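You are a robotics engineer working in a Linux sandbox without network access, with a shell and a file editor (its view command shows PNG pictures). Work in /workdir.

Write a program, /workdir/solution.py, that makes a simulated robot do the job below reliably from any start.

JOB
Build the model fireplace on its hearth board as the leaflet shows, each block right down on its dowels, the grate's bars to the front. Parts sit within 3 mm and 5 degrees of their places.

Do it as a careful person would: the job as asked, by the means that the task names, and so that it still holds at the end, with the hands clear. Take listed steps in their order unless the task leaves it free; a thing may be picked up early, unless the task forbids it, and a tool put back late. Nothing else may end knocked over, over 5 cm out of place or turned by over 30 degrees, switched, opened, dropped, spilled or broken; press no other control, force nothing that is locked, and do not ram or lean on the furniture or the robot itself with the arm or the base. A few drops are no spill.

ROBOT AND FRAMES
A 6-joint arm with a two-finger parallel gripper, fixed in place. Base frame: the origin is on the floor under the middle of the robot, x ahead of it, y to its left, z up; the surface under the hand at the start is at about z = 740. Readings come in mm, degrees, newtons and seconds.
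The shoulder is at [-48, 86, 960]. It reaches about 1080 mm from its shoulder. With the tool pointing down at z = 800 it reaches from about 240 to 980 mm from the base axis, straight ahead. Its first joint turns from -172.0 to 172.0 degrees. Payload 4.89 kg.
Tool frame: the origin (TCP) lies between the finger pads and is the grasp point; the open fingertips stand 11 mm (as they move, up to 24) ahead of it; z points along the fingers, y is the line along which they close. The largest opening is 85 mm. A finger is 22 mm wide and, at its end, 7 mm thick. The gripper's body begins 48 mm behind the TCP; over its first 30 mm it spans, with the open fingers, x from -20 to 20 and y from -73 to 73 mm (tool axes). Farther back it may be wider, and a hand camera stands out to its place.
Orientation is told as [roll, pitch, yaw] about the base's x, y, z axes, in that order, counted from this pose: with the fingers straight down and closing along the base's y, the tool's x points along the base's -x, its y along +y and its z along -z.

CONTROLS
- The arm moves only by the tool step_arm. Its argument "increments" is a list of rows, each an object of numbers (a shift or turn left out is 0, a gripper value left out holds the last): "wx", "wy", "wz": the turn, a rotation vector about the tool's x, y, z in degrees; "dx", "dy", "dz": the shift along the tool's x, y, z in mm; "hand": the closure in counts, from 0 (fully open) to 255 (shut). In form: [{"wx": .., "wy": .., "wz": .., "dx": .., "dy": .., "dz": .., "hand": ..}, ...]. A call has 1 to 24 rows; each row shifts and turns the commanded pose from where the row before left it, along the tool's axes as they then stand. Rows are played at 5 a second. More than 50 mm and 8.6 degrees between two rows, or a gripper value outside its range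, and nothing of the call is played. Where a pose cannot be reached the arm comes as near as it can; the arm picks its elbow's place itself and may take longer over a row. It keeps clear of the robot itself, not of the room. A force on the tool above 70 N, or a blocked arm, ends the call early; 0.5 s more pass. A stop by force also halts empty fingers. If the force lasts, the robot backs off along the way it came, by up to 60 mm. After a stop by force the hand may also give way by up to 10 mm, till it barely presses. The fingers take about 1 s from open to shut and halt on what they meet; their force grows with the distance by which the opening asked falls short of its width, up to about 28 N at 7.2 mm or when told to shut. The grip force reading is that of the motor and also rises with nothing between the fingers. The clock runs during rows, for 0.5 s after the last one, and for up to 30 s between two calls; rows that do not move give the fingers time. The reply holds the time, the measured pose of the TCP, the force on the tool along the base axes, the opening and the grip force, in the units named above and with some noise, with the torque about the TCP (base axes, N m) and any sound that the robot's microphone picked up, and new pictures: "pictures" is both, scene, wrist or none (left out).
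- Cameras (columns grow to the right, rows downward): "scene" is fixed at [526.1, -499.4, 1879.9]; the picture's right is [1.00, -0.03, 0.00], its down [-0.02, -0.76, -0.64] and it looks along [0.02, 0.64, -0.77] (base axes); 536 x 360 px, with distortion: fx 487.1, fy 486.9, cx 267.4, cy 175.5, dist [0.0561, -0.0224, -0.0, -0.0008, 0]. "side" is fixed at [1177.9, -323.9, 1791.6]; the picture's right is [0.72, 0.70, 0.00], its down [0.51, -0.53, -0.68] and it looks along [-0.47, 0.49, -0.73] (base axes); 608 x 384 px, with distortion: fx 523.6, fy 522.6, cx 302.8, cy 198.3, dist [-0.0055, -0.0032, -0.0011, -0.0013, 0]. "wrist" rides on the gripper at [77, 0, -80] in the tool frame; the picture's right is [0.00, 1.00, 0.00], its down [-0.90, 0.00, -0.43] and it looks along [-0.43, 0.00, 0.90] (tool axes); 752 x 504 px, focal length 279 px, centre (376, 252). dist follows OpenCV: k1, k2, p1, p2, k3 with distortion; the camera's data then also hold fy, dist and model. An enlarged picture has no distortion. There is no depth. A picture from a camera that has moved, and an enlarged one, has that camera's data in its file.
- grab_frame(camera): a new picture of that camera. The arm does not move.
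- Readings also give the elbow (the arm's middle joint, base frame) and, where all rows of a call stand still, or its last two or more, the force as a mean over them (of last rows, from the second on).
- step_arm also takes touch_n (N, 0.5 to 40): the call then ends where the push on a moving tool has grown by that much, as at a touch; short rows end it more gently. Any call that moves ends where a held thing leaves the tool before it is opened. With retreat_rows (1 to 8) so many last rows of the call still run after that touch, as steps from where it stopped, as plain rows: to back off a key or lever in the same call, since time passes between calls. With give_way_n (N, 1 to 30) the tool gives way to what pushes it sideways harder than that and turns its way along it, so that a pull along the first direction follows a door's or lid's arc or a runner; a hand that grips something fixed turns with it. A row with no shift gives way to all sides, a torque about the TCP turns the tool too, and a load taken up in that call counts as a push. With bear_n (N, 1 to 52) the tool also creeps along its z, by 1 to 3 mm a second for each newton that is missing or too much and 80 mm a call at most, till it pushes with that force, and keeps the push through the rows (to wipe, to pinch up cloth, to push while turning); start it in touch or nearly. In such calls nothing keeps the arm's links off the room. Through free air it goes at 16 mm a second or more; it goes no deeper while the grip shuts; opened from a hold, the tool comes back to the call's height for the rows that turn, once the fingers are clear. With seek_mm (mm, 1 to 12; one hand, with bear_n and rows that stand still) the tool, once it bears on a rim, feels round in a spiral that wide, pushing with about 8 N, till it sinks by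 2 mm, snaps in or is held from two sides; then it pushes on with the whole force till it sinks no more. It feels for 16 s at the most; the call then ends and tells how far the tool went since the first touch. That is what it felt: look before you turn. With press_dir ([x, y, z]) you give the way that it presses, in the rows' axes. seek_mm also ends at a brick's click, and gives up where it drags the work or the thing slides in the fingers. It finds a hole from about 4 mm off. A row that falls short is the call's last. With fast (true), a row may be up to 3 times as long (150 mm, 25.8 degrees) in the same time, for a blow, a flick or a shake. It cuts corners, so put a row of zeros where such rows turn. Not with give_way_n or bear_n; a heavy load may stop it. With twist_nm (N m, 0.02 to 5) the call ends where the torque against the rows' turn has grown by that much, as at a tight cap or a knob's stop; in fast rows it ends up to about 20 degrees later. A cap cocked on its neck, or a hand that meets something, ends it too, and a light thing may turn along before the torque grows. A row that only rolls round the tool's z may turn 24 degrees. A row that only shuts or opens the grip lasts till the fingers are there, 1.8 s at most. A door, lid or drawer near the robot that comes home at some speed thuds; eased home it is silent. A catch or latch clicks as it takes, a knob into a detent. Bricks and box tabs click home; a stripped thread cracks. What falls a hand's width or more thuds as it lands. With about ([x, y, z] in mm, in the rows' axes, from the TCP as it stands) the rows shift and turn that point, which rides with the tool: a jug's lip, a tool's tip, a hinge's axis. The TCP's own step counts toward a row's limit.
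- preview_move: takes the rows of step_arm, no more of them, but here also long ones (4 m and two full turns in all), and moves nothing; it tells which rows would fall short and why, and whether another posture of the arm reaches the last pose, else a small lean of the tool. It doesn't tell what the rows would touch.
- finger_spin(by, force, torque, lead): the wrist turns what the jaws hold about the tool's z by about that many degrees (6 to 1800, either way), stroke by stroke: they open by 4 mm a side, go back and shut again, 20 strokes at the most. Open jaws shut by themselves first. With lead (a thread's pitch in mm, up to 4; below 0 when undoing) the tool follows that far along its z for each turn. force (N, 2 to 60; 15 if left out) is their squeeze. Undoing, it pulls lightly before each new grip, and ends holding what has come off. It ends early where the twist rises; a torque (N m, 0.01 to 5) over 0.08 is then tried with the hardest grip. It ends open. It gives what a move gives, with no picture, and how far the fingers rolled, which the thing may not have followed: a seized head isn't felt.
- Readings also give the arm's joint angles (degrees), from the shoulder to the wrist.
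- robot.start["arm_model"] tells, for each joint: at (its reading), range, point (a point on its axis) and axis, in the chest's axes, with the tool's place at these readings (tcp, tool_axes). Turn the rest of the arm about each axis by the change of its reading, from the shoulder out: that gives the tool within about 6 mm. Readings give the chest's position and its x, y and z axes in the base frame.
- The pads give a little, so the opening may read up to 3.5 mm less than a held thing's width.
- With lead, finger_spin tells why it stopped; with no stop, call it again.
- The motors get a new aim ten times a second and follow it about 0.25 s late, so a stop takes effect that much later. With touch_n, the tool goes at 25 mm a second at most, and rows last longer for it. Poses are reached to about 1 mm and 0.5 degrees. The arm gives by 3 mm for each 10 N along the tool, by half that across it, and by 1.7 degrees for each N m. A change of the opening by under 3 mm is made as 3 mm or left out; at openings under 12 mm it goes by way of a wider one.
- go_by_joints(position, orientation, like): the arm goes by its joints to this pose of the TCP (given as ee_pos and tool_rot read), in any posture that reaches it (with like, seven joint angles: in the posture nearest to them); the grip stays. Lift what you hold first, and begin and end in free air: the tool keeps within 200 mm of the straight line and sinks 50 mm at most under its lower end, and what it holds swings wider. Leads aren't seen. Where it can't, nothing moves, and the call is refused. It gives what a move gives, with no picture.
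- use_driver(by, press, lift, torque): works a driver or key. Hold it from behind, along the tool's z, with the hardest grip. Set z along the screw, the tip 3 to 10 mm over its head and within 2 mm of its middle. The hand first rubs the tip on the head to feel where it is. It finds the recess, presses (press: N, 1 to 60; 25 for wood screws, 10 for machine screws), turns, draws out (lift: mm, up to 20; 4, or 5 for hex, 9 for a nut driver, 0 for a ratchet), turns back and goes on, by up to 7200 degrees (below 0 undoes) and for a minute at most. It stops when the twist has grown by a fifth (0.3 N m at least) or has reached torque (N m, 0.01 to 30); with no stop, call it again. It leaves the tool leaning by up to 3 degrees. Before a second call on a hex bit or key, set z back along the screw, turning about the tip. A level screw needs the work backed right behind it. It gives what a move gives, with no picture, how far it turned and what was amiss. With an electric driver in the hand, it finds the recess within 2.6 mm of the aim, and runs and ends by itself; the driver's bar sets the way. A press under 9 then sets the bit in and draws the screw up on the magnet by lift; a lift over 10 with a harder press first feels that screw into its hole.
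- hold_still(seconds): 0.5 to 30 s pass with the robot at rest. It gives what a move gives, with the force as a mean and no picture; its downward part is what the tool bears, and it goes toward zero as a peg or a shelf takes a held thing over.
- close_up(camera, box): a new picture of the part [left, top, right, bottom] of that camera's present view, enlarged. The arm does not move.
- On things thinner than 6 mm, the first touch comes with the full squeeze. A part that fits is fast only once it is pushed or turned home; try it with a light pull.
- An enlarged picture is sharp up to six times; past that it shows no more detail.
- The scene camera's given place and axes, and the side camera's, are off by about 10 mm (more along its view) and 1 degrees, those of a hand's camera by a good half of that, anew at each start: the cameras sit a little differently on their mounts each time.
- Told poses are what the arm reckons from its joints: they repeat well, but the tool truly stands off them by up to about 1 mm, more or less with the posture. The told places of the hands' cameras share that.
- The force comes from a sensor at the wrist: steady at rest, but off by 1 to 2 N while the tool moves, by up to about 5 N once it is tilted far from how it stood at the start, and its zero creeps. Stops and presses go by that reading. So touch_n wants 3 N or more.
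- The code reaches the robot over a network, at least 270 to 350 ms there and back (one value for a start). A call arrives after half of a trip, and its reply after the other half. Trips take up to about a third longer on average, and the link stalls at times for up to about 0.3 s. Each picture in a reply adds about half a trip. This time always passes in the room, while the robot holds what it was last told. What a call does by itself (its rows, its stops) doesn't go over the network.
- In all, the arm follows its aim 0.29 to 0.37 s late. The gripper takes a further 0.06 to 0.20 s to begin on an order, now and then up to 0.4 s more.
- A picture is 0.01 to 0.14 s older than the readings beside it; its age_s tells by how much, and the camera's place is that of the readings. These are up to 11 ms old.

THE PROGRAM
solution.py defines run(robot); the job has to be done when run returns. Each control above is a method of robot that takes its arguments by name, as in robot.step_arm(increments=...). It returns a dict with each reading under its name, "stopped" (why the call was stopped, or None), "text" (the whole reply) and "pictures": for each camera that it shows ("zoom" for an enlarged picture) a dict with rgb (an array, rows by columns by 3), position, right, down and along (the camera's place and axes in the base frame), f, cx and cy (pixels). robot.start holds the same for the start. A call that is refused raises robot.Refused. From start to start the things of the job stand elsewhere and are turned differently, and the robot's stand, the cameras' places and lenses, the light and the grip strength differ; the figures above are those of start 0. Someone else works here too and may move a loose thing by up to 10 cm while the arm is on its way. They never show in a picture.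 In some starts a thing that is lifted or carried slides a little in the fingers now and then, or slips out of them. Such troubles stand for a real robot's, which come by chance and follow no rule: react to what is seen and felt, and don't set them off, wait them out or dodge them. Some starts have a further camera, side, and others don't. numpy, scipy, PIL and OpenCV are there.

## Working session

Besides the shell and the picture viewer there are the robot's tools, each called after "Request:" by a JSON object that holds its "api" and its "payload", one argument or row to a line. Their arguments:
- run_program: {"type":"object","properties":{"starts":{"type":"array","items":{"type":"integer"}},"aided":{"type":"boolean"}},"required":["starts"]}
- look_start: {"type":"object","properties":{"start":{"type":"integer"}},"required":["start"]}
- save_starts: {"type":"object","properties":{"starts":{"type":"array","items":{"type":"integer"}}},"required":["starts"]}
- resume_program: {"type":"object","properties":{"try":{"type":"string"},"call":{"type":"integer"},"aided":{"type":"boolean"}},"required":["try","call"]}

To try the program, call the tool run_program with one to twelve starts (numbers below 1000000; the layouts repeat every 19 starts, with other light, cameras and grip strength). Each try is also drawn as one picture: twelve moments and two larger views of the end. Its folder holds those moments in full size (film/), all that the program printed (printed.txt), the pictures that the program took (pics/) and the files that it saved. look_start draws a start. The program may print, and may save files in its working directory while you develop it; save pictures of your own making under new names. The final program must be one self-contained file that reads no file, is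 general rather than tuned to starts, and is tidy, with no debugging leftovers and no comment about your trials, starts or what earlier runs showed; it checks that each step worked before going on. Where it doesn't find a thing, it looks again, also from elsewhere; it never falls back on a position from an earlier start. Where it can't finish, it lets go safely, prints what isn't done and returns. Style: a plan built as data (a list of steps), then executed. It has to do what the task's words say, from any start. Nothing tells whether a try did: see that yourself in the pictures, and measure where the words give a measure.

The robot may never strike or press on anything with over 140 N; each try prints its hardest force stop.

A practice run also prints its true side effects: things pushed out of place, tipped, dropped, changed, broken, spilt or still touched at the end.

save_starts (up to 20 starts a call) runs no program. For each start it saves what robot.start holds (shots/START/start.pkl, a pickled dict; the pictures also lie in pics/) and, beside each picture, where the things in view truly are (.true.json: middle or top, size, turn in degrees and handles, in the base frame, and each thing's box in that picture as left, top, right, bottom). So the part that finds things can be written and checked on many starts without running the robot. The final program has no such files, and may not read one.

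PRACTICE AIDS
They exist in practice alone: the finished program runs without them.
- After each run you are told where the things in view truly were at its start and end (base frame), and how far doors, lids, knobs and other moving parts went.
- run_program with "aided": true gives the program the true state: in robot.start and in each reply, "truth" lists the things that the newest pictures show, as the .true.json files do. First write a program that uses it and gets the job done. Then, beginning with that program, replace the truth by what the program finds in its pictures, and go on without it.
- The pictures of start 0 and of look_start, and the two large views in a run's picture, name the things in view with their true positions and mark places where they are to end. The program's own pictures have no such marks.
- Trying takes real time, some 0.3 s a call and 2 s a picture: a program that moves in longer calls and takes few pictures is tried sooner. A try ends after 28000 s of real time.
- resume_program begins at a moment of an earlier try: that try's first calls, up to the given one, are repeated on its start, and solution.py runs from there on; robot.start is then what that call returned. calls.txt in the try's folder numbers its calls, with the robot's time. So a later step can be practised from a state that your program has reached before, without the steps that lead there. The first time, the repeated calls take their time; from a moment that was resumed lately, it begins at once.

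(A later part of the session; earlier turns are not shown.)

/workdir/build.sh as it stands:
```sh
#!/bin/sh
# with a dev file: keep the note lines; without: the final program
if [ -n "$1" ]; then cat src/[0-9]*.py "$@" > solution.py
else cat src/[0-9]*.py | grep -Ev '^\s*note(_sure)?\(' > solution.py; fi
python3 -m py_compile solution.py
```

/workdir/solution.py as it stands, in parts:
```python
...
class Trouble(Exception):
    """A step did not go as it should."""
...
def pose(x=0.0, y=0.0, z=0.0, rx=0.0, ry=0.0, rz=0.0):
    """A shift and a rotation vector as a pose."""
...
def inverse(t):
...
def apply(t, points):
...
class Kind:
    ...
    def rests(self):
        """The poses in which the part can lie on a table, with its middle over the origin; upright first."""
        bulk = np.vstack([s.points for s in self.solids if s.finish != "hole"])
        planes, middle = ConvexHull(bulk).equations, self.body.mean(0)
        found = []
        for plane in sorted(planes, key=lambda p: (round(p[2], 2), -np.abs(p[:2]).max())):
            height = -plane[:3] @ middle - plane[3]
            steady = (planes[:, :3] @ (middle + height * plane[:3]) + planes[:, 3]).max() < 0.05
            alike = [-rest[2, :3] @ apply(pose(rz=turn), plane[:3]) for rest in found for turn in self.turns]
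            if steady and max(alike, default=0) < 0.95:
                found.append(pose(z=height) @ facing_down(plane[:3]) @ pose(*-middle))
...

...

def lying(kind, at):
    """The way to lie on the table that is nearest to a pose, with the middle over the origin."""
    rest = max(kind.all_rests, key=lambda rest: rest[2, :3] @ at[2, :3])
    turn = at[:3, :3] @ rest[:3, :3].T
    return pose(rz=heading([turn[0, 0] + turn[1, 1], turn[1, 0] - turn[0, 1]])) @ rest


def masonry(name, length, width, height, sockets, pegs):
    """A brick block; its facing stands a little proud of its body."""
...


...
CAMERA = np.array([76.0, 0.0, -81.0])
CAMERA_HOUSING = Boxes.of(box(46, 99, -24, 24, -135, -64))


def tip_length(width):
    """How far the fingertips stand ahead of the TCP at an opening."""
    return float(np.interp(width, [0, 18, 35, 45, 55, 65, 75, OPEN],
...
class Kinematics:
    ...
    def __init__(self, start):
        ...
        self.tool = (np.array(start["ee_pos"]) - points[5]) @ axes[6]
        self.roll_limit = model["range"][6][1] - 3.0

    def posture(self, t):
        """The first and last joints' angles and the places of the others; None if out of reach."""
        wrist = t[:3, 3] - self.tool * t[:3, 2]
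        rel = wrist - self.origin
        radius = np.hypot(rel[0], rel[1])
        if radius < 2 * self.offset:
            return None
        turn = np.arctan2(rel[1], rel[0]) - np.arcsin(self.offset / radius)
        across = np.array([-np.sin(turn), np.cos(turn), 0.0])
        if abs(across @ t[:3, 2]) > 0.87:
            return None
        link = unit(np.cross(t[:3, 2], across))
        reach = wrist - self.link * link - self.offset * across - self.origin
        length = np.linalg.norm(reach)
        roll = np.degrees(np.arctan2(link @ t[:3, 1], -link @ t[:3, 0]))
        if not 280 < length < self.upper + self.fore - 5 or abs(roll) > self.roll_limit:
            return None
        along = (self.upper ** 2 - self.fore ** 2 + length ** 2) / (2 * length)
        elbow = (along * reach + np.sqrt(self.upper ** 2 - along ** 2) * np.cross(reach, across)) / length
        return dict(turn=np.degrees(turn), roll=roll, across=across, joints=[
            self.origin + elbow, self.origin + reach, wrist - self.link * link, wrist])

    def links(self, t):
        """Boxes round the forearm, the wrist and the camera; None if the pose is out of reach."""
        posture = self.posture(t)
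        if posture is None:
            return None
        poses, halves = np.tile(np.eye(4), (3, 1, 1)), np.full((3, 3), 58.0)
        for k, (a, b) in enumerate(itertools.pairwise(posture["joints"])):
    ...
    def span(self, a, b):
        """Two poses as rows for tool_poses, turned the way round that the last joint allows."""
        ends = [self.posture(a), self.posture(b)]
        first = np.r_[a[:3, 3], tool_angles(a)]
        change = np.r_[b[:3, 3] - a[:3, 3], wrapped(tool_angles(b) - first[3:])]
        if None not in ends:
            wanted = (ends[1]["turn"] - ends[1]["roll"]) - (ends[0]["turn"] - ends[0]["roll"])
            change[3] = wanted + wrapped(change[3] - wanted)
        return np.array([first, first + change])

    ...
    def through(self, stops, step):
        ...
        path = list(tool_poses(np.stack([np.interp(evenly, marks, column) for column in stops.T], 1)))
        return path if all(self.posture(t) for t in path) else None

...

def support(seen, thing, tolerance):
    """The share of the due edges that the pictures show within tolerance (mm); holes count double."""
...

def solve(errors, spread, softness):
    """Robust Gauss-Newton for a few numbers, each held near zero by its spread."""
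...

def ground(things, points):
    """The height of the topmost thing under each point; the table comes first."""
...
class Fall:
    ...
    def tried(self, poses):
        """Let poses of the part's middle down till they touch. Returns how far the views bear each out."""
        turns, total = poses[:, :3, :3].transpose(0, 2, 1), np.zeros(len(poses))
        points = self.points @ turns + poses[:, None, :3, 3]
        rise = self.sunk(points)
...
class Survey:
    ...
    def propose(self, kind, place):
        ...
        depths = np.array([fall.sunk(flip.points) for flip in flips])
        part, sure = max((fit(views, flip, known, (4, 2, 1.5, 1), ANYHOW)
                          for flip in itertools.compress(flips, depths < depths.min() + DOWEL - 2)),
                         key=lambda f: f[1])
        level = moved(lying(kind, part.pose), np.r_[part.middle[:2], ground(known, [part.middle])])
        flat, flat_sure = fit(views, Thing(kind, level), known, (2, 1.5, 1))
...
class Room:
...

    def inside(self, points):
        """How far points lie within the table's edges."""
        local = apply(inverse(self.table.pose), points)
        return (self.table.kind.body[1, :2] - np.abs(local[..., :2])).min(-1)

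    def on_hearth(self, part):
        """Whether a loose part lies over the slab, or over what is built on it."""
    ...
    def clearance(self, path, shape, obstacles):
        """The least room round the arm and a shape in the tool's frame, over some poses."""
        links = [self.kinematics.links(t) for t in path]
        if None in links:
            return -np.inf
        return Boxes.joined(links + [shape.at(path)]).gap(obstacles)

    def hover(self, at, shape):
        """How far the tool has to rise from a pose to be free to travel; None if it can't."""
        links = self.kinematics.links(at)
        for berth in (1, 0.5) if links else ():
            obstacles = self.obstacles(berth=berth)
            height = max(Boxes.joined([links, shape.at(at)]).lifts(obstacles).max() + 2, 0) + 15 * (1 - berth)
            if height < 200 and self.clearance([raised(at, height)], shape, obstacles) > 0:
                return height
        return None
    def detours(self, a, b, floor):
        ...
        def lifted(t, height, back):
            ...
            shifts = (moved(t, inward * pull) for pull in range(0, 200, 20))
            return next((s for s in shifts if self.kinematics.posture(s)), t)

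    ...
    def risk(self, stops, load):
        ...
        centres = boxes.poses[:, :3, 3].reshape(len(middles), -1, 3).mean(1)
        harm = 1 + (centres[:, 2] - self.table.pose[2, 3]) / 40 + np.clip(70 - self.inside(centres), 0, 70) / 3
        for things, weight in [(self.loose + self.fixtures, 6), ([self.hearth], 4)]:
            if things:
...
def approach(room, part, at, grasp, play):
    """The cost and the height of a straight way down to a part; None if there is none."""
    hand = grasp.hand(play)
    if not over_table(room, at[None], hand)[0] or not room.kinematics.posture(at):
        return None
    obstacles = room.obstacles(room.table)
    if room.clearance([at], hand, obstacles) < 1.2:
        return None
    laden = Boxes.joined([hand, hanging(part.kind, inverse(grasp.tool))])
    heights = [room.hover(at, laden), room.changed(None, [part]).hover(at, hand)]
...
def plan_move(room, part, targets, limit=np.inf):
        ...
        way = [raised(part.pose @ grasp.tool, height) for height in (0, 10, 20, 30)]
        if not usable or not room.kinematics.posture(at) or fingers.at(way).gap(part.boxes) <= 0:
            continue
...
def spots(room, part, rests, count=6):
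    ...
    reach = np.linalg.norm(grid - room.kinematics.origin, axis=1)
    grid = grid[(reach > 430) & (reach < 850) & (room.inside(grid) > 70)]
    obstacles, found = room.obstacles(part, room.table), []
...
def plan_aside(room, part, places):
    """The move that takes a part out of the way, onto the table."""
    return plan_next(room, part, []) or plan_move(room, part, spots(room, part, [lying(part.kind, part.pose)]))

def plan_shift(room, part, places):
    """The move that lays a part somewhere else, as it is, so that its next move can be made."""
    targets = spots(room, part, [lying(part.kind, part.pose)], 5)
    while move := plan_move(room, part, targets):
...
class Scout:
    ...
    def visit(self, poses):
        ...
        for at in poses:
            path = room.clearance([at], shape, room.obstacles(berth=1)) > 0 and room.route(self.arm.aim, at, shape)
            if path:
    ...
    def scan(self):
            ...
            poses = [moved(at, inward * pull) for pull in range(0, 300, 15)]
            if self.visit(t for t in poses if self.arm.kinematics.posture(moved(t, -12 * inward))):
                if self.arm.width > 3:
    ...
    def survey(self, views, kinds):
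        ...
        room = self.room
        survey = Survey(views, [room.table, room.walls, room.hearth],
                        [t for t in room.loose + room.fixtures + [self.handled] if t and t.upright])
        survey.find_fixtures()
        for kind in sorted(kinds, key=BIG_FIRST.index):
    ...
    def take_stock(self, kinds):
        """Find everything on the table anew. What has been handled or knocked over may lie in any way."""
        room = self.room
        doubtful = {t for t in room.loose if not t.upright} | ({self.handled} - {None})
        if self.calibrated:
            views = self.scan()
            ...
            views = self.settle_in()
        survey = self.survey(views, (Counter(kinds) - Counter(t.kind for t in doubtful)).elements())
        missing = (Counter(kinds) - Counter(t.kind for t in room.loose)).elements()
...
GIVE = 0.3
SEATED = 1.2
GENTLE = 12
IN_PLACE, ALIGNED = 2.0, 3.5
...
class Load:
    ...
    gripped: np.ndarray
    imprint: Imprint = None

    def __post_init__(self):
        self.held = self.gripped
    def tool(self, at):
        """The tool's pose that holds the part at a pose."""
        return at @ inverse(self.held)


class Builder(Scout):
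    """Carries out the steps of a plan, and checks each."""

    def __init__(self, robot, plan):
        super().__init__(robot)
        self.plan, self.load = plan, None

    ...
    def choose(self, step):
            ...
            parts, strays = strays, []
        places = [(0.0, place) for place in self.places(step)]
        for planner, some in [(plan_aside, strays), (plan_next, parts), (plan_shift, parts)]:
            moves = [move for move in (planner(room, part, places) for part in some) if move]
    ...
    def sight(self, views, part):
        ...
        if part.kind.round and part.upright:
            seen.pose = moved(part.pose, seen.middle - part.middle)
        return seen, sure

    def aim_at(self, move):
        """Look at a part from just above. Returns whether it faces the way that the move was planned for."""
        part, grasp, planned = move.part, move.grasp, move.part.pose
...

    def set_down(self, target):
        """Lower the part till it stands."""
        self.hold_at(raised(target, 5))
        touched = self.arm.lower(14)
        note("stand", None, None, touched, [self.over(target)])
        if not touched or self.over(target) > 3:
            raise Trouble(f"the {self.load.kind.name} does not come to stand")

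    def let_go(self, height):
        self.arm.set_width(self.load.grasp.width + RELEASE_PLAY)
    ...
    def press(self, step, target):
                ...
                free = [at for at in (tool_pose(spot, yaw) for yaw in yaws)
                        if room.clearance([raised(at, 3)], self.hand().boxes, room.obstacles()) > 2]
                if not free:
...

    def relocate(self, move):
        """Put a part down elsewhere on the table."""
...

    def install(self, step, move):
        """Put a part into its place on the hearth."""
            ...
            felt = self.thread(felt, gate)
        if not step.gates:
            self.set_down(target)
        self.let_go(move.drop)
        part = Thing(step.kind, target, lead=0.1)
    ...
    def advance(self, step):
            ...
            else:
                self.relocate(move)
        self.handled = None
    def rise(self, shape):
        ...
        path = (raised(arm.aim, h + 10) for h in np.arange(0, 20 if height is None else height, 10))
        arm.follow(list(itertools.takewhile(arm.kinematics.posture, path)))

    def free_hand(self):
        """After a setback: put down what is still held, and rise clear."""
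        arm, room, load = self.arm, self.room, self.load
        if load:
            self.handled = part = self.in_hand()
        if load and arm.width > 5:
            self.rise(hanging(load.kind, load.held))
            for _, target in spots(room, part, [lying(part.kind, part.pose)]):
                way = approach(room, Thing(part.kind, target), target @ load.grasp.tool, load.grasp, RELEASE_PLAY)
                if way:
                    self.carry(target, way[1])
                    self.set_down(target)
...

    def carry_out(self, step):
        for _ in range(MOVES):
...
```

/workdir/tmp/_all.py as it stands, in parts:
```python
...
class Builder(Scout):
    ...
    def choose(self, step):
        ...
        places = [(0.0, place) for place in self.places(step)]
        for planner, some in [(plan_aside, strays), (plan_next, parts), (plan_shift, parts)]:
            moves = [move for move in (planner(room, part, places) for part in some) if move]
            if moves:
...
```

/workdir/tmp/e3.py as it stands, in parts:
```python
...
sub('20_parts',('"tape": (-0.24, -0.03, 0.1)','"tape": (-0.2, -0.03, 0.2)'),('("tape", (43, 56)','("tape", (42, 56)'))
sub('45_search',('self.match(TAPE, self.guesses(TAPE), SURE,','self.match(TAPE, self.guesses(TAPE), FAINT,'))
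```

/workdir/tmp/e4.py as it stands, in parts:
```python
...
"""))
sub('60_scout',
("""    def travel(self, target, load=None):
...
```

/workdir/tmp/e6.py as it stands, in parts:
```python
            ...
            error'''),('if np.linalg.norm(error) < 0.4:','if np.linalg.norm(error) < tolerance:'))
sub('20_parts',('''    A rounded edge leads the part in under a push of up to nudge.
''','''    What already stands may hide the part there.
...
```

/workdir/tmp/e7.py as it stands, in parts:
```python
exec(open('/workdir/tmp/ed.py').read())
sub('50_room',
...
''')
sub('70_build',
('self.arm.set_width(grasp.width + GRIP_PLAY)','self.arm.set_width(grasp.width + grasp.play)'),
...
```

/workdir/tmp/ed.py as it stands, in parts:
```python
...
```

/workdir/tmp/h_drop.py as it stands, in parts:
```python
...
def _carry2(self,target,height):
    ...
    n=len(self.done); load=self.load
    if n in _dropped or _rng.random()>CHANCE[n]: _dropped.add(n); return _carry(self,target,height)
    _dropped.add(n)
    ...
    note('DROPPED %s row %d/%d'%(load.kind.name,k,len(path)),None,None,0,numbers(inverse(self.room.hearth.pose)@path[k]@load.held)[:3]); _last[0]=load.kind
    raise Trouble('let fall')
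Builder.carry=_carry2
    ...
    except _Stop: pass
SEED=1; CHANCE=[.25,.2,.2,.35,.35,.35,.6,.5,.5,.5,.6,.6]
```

```bash
cd /workdir && cat > tmp/e8.py <<'EOF'
exec(open('/workdir/tmp/ed.py').read())
# --- reach in tiers
between('30_arm','        self.roll_limit = model','        poses, halves = np.tile','''        self.roll_limit = model["range"][6][1]

    def posture(self, t):
        """The first and last joints' angles, the places of the others, and what is to spare to the limits."""
        wrist = t[:3, 3] - self.tool * t[:3, 2]
        rel = wrist - self.origin
        radius = np.hypot(rel[0], rel[1])
        turn = np.arctan2(rel[1], rel[0]) - np.arcsin(min(self.offset / radius, 1))
        across = np.array([-np.sin(turn), np.cos(turn), 0.0])
        link = unit(np.cross(t[:3, 2], across))
        reach = wrist - self.link * link - self.offset * across - self.origin
        length = np.linalg.norm(reach)
        roll = np.degrees(np.arctan2(link @ t[:3, 1], -link @ t[:3, 0]))
        along = (self.upper ** 2 - self.fore ** 2 + length ** 2) / (2 * length)
        elbow = (along * reach + np.sqrt(max(self.upper ** 2 - along ** 2, 0)) * np.cross(reach, across)) / length
        spare = min(radius - 2 * self.offset, length - 275, self.upper + self.fore - length,
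                    300 * (0.89 - abs(across @ t[:3, 2])), 2 * (self.roll_limit - abs(roll)))
        return dict(turn=np.degrees(turn), roll=roll, across=across, spare=spare, joints=[
            self.origin + elbow, self.origin + reach, wrist - self.link * link, wrist])

    def reaches(self, t, spare=TO_PLAN):
        return self.posture(t)["spare"] > spare

    def links(self, t):
        """Boxes round the forearm, the wrist and the camera."""
        posture = self.posture(t)
''')
sub('30_arm',
('''CAMERA_HOUSING = Boxes.of(box(46, 99, -24, 24, -135, -64))
''','''CAMERA_HOUSING = Boxes.of(box(46, 99, -24, 24, -135, -64))

# The reach that is kept in hand: more for a goal, since it is still corrected by sight, than on the way.
TO_PLAN, TO_PASS = 7.0, 3.0
'''),
('''        ends = [self.posture(a), self.posture(b)]
        first = np.r_[a[:3, 3], tool_angles(a)]
        change = np.r_[b[:3, 3] - a[:3, 3], wrapped(tool_angles(b) - first[3:])]
        if None not in ends:
            wanted = (ends[1]["turn"] - ends[1]["roll"]) - (ends[0]["turn"] - ends[0]["roll"])
            change[3] = wanted + wrapped(change[3] - wanted)
''','''        before, after = (posture["turn"] - posture["roll"] for posture in map(self.posture, (a, b)))
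        first = np.r_[a[:3, 3], tool_angles(a)]
        change = np.r_[b[:3, 3] - a[:3, 3], wrapped(tool_angles(b) - first[3:])]
        change[3] = after - before + wrapped(change[3] - after + before)
'''),
('all(self.posture(t) for t in path)','all(self.reaches(t, TO_PASS) for t in path)'))
sub('50_room',
('''        links = [self.kinematics.links(t) for t in path]
        if None in links:
            return -np.inf
        return Boxes.joined(links + [shape.at(path)]).gap(obstacles)''',
'''        return Boxes.joined([self.kinematics.links(t) for t in path] + [shape.at(path)]).gap(obstacles)'''),
('''        links = self.kinematics.links(at)
        for berth in (1, 0.5) if links else ():
            obstacles = self.obstacles(berth=berth)
            height = max(Boxes.joined([links, shape.at(at)]).lifts(obstacles).max() + 2, 0) + 15 * (1 - berth)
            if height < 200 and self.clearance([raised(at, height)], shape, obstacles) > 0:
''','''        boxes = Boxes.joined([self.kinematics.links(at), shape.at(at)])
        for berth in (1, 0.5):
            obstacles = self.obstacles(berth=berth)
            height = max(boxes.lifts(obstacles).max() + 2, 0) + 15 * (1 - berth)
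            if height < 200 and self.is_free(raised(at, height), shape, obstacles):
'''),
('''    def hover(self, at, shape):''','''    def is_free(self, at, shape, obstacles, margin=0.0):
        return self.kinematics.reaches(at) and self.clearance([at], shape, obstacles) > margin

    def hover(self, at, shape):'''),
('if self.kinematics.posture(s)), t)','if self.kinematics.reaches(s)), t)'),
('''    hand = grasp.hand(play)
    if not over_table(room, at[None], hand)[0] or not room.kinematics.posture(at):
        return None
    obstacles = room.obstacles(room.table)
    if room.clearance([at], hand, obstacles) < 1.2:
        return None
''','''    hand = grasp.hand(play)
    if not over_table(room, at[None], hand)[0] or not room.kinematics.reaches(at):
        return None
    obstacles = room.obstacles(room.table)
    if room.kinematics.links(at).gap(room.table.boxes) < 2 or room.clearance([at], hand, obstacles) < 1.2:
        return None
'''),
('not room.kinematics.posture(at) or fingers','not room.kinematics.reaches(at) or fingers'),
('''    def inside(self, points):
        """How far points lie within the table's edges."""
        local = apply(inverse(self.table.pose), points)
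        return (self.table.kind.body[1, :2] - np.abs(local[..., :2])).min(-1)

''',''),
('''        harm = 1 + (centres[:, 2] - self.table.pose[2, 3]) / 40 + np.clip(70 - self.inside(centres), 0, 70) / 3
''','''        harm = 1 + (centres[:, 2] - self.table.pose[2, 3]) / 40 + np.clip(70 - inside(self.table, centres), 0, 70) / 3
'''),
('(room.inside(grid) > 70)','(inside(room.table, grid) > 70)'),
('spots(room, part, [lying(part.kind, part.pose)]))','spots(room, part, lying(part.kind, part.pose)[:1]))'),
('spots(room, part, [lying(part.kind, part.pose)], 5)','spots(room, part, lying(part.kind, part.pose)[:1], 5)'),
)
# --- rests
sub('20_parts',
('''        bulk = np.vstack([s.points for s in self.solids if s.finish != "hole"])
        planes, middle = ConvexHull(bulk).equations, self.body.mean(0)
''','''        bulk = np.vstack([s.points for s in self.solids if s.finish != "hole"])
        block_itself = np.vstack([s.points for s in self.solids if s.finish not in ("hole", "wood")])
        planes, middle = ConvexHull(bulk).equations, self.body.mean(0)
'''),
('''            alike = [-rest''','''            on_dowels = (block_itself @ plane[:3] + plane[3]).max() < -1
            alike = [-rest'''),
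('if steady and max(alike','if steady and not on_dowels and max(alike'))
between('20_parts','def lying(kind, at):','def masonry','''def lying(kind, at):
    """The ways to lie on the table, turned like a pose and the nearest to it first, the middle over the origin."""
    rests = sorted(kind.all_rests, key=lambda rest: -rest[2, :3] @ at[2, :3])
    turns = [at[:3, :3] @ rest[:3, :3].T for rest in rests]
    return [pose(rz=heading([t[0, 0] + t[1, 1], t[1, 0] - t[0, 1]])) @ rest for t, rest in zip(turns, rests)]


''')
# --- evidence
between('40_vision','def support(seen','def solve(','''def tally(seen, thing, tolerance):
    """How many edge points the pictures show within tolerance (mm), and how many are due; holes count double."""
    near = due = 0
    for outline in seen:
        weights = 1 + outline.hollow
        limit = max(1.2, tolerance * outline.view.scale(thing.middle))
        near += weights[outline.found] @ (np.abs(outline.misfit(thing.pose)) < limit)
        due += weights.sum()
    return near, due


def support(seen, thing, tolerance):
    """The share of the due edges that the pictures show."""
    near, due = tally(seen, thing, tolerance)
    return near / max(due, 12)


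def right_way_up(views, ways, others):
    """Of some ways for a part to fill one space, the one whose holes and dowels the views bear out best."""
    counts = [tally(outlines(views, way, others, 1.5), way, 0.9) for way in ways]
    return ways[np.argmax([3 * near - due for near, due in counts])]


''')
sub('45_search',
('''def ground(things, points):''','''def inside(table, points):
    """How far points lie within the table's edges."""
    return (table.kind.body[1, :2] - np.abs(apply(inverse(table.pose), points)[..., :2])).min(-1)


def ground(things, points):'''),
('''        turns, total = poses[:, :3, :3].transpose(0, 2, 1), np.zeros(len(poses))
''','''        turns = poses[:, :3, :3].transpose(0, 2, 1)
        total = 100 * np.minimum(inside(self.known[0], poses[:, :3, 3]) - 10, 0)
'''),
('''        part, sure = max((fit(views, flip, known, (4, 2, 1.5, 1), ANYHOW)
                          for flip in itertools.compress(flips, depths < depths.min() + DOWEL - 2)),
                         key=lambda f: f[1])
        level = moved(lying(kind, part.pose), np''','''        fits = dict(fit(views, flip, known, (4, 2, 1.5, 1), ANYHOW)
                    for flip in itertools.compress(flips, depths < depths.min() + DOWEL - 2))
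        part = right_way_up(views, list(fits), known)
        sure = fits[part]
        level = moved(lying(kind, part.pose)[0], np'''))
sub('60_scout',
('''            path = room.clearance([at], shape, room.obstacles(berth=1)) > 0 and room.route(self.arm.aim, at, shape)''',
 '''            path = room.is_free(at, shape, room.obstacles(berth=1)) and room.route(self.arm.aim, at, shape)'''),
('self.arm.kinematics.posture(moved(t, -12 * inward))','self.arm.kinematics.reaches(t, 15)'),
('''        survey = Survey(views, [room.table, room.walls, room.hearth],
                        [t for t in room.loose + room.fixtures + [self.handled] if t and t.upright])
''','''        likely = [t for t in room.loose + room.fixtures if t is not self.handled]
        likely += [t for t in [self.handled] if t and t.upright]
        survey = Survey(views, [room.table, room.walls, room.hearth], likely)
'''),
('''What has been handled or knocked over may lie in any way."""
        room = self.room
        doubtful = {t for t in room.loose if not t.upright} | ({self.handled} - {None})
''','''What was last handled may lie in any way."""
        room = self.room
        doubtful = [self.handled.kind] if self.handled else []
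'''),
('Counter(t.kind for t in doubtful)','Counter(doubtful)'))
sub('70_build',
('''    imprint: Imprint = None
''','''    imprint: Imprint = None
    tried: list = field(default_factory=list)
'''),
('''        return at @ inverse(self.held)
''','''        return at @ inverse(self.held)

    def turn_over(self):
        """Count the part as being the other way up in the fingers."""
        flip = pose(z=self.kind.size[2], rx=180)
        self.gripped, self.held, self.grasp.tool = self.gripped @ flip, self.held @ flip, flip @ self.grasp.tool
'''),
('self.plan, self.load = plan, None','self.plan, self.load, self.tumbled = plan, None, set()'),
('''        places = [(0.0, place) for place in self.places(step)]
''','''        self.handled = next((part for part in strays + parts if not part.upright), None)
        self.tumbled |= {part.kind for part in room.loose if not part.upright}
        places = [(0.0, place) for place in self.places(step)]
'''),
('''            seen.pose = moved(part.pose, seen.middle - part.middle)
''','''            seen.pose = moved(part.pose, seen.middle - part.middle)
        if part.kind in self.tumbled and part.upright:
            over = [Thing(part.kind, seen.pose @ flip) for flip in part.kind.flips if flip[2, 2] < -0.9]
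            seen = right_way_up(views, [seen] + over, others)
'''),
('''                        if room.clearance([raised(at, 3)], self.hand().boxes, room.obstacles()) > 2]''',
 '''                        if room.is_free(raised(at, 3), self.hand().boxes, room.obstacles(), 2)]'''),
('''        if not step.gates:
            self.set_down(target)
''','''        if not step.gates and self.set_down(target) > STANDS:
            raise Trouble(f"the {step.name} does not come to stand")
'''),
('SEATED = 1.2\n','SEATED, STANDS = 1.2, 3.5\n'),
('self.relocate(move)','self.relocate(move.target, move.drop)'),
('''        arm.follow(list(itertools.takewhile(arm.kinematics.posture, path)))''',
 '''        arm.follow(list(itertools.takewhile(lambda t: arm.kinematics.reaches(t, TO_PASS), path)))'''),
)
between('70_build','    def set_down(self','    def let_go(','''    def set_down(self, target):
        """Lower the part till it stands. Returns how far it then is over the pose."""
        self.hold_at(raised(target, DOWEL + 3))
        if not self.arm.lower(DOWEL + 12):
            raise Trouble(f"there is nothing under the {self.load.kind.name}")
        note("stand", None, None, 1, [self.over(target)])
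        return self.over(target)

''')
between('70_build','    def relocate(self','    def install(','''    def relocate(self, target, height):
        """Put the part down on the table. If it meets it early, by as much as its dowels, it is upside down."""
        load = self.load
        load.tried.append(target)
        self.carry(target, height)
        early = self.set_down(target)
        if early < STANDS * len(load.tried):
            self.let_go(height)
            self.handled.pose = target
            self.room.loose.append(self.handled)
            return
        if self.in_hand().upright and abs(early + load.kind.size[2] - load.kind.points[:, 2].max()) < STANDS:
            load.turn_over()
        self.put_away()

    def put_away(self):
        """Lay the part on the table as it hangs, or else on another side, at a spot not tried before."""
        room, load, part = self.room, self.load, self.in_hand()
        self.rise(hanging(load.kind, load.held))
        for rest in sorted(lying(part.kind, part.pose), key=lambda rest: 0.1 < abs(rest[2, 2]) < 0.99):
            for _, target in spots(room, part, [rest]):
                way = all(apart(target, other)[0] > 60 for other in load.tried) and approach(
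                    room, Thing(part.kind, target), target @ load.grasp.tool, load.grasp, RELEASE_PLAY)
                if way:
                    return self.relocate(target, way[1])
        raise Trouble(f"there is no room to put the {load.kind.name} down")

''')
between('70_build','    def free_hand(self','    def carry_out(','''    def free_hand(self):
        """After a setback: put down what is still held, and rise clear."""
        if self.load:
            self.handled = self.in_hand()
            if self.arm.width > 5:
                self.put_away()
        self.load = None
        if self.room.hearth:
            self.rise(self.hand().boxes)

''')
EOF
python3 tmp/e8.py && ./build.sh && awk 'length>120' solution.py; grep -n 'room.inside\|lying(' src/*.py | cut -c1-110
```

```text
src/20_parts.py:107:def lying(kind, at):
src/45_search.py:269:        level = moved(lying(kind, part.pose)[0], np.r_[part.middle[:2], ground(known, [pa
src/50_room.py:308:    return plan_next(room, part, []) or plan_move(room, part, spots(room, part, lying(part.
src/50_room.py:313:    targets = spots(room, part, lying(part.kind, part.pose)[:1], 5)
src/70_build.py:282:        for rest in sorted(lying(part.kind, part.pose), key=lambda rest: 0.1 < abs(rest[2,
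```

```bash
cd /workdir && cat > tmp/t60.py <<'EOF'
# planner Monte-Carlo: fallen part -> chain of moves; checks routes and carries exist
exec(open('/workdir/tmp/rooms.py').read())
import os
def first_room(run):
    _KIN[:]=[Kinematics(load(run+'/start.pkl'))]
    f=[f for f in sorted(glob.glob(run+'/n00*_survey.pkl')) if int(os.path.basename(f)[1:4])>=3]
    d=max((load(x) for x in f[:2]),key=lambda d:len(d['things'])); room=noted_room(d)
    room.table,room.walls=find_table(unpack(d)[3:11],room.hearth.pose[2,3])
    for t in room.fixtures:
        if t.kind.name=='clutter': t.kind.margin=0
    return room
RUNS=sorted(glob.glob('/workdir/runs/02[678]_start*'))
def builder(room,n):
    b=Builder.__new__(Builder); b.room=copy.copy(room); b.room.loose=list(room.loose); b.plan=PLAN; b.tumbled=set(); b.record(PLAN[:n])
    for s in PLAN[:n]:
        b.room.loose.remove([t for t in b.room.loose if t.kind is s.kind][0])
    return b
def chain(b,step):
    log=[]
    for k in range(6):
        try: m,final=b.choose(step)
        except Trouble as e: return 'UNREACH',log
        b.room.loose.remove(m.part); a=raised(m.grasp.taking(m.part),m.lift); e=raised(m.target@m.grasp.tool,m.drop)
        log.append((round(m.cost,1),np.round(m.target[2,:3]).astype(int).tolist()))
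        if b.room.carry(a,e,m.grasp.hand(),hanging(m.part.kind,inverse(m.grasp.tool))) is None: return 'NOCARRY',log+[(a,e,m)]
        if final and m.part.kind is step.kind: return 'ok',log
        b.room.loose.append(Thing(m.part.kind,m.target))
    return 'LOOP',log
def case(seed):
    rng=np.random.default_rng(seed); run=RUNS[rng.integers(len(RUNS))]; room=first_room(run)
    if len(room.loose)<12: return None
    n=int(rng.integers(12)); step=PLAN[n]; b=builder(room,n); room=b.room
    part=[t for t in room.loose if t.kind is step.kind][0]; room.loose.remove(part)
    for _ in range(200):
        u=rng.uniform(0,1.); p=part.middle*(1-u)+room.hearth.middle*u+rng.normal(0,45,3); p[2]=room.table.pose[2,3]
        rest=step.kind.rests[rng.integers(1,len(step.kind.rests))] if rng.random()<0.85 else step.kind.rests[0]
        t=Thing(step.kind,moved(pose(rz=rng.uniform(0,360))@rest,p))
        if inside(room.table,p)>15 and t.boxes.gap(room.obstacles(room.table))>0: break
    room.loose.append(t); return run,b,step,t
if __name__=='__main__':
  for seed in range(int(sys.argv[1]),int(sys.argv[2])):
    c=case(seed)
    if not c: continue
    run,b,step,t=c; t0=time.time(); where=apply(inverse(b.room.table.pose),t.middle).round()[:2]; gap=t.boxes.gap(b.room.obstacles(b.room.table,t),99); up=t.pose[2,:3].round(1)
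    res,log=chain(b,step)
    print(seed,run[-12:],step.name,up,where,'gap%.0f'%gap,res,len(log),[l[0] for l in log if len(l)==2],'%.0fs'%(time.time()-t0),flush=True)
EOF
export OMP_NUM_THREADS=1 OPENBLAS_NUM_THREADS=1; (timeout 560 python3 tmp/t60.py 0 60 > tmp/mc0.txt 2>&1 &); timeout 560 python3 tmp/t60.py 100 160 > tmp/mc1.txt 2>&1; cat tmp/mc0.txt tmp/mc1.txt | sed 's/np.float64//g' | awk '/ ok /{n++;next}{print}END{print n" ok"}'
```

```text
108 /026_start38 coping [-1.  0.  0.] [ 6. 76.] gap3 UNREACH 0 [] 11s
126 /026_start52 grate [ 0.   0.4 -0.9] [-134. -105.] gap6 UNREACH 0 [] 2s
109 ok
```

```bash
cd /workdir && cat tmp/mc0.txt tmp/mc1.txt | sed 's/np.float64//g' | awk '{for(i=1;i<=NF;i++) if($i=="ok") c[$(i+1)]++; t=$NF+0; if(t>m)m=t}END{for(k in c)print k,c[k]; print "max s",m}'; python3 - <<'EOF'
exec(open('/workdir/tmp/ed.py').read())
sub('70_build',
('''        for planner, some in [(plan_aside, strays), (plan_next, parts), (plan_shift, parts)]:
''','''        beside = [other for other in room.loose if any(0 < np.linalg.norm(other.middle - part.middle) and
                                                       other.boxes.gap(part.boxes, 60) < 50 for part in parts)]
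        for planner, some in [(plan_aside, strays), (plan_next, parts), (plan_shift, parts), (plan_aside, beside)]:
'''))
sub('70_build',
('''        beside = [other for other in room.loose if any(0 < np.linalg.norm(other.middle - part.middle) and
                                                       other.boxes.gap(part.boxes, 60) < 50 for part in parts)]
''','''        beside = [other for other in room.loose for part in parts
                  if other is not part and other.boxes.gap(part.boxes, 60) < 50]
'''))
s=open('/workdir/tmp/h_drop.py').read()
s=s.replace("if n in _dropped or _rng.random()>CHANCE[n]: _dropped.add(n); return","if _rng.random()>CHANCE[n]: return").replace("SEED=1; CHANCE=[.25,.2,.2,.35,.35,.35,.6,.5,.5,.5,.6,.6]","SEED=2; CHANCE=[.25,.2,.2,.3,.3,.3,.35,.35,.35,.35,.35,.35]")
s=s.replace("raise Trouble('let fall')","raise Trouble('fall')")
open('/workdir/tmp/h_drop2.py','w').write(s)
EOF
OMP_NUM_THREADS=1 python3 tmp/t60.py 126 127; ./build.sh tmp/hooks.py tmp/h_drop2.py; sed -i 's/if tag.startswith(.TROUBLE.): print(/if tag.startswith("TROUBLE") and tag[8:] not in ("fall","something has been moved"): print(/' tmp/hooks.py; ./build.sh tmp/hooks.py tmp/h_drop2.py; python3 -c "print([s%19 for s in (200,201,202,203,204,205,206,207)])"
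```

```text
1 33
2 31
3 38
4 8
5 2
max s 20
126 /026_start52 grate [ 0.   0.4 -0.9] [-134. -105.] gap6 UNREACH 0 [] 2s
[10, 11, 12, 13, 14, 15, 16, 17]
```

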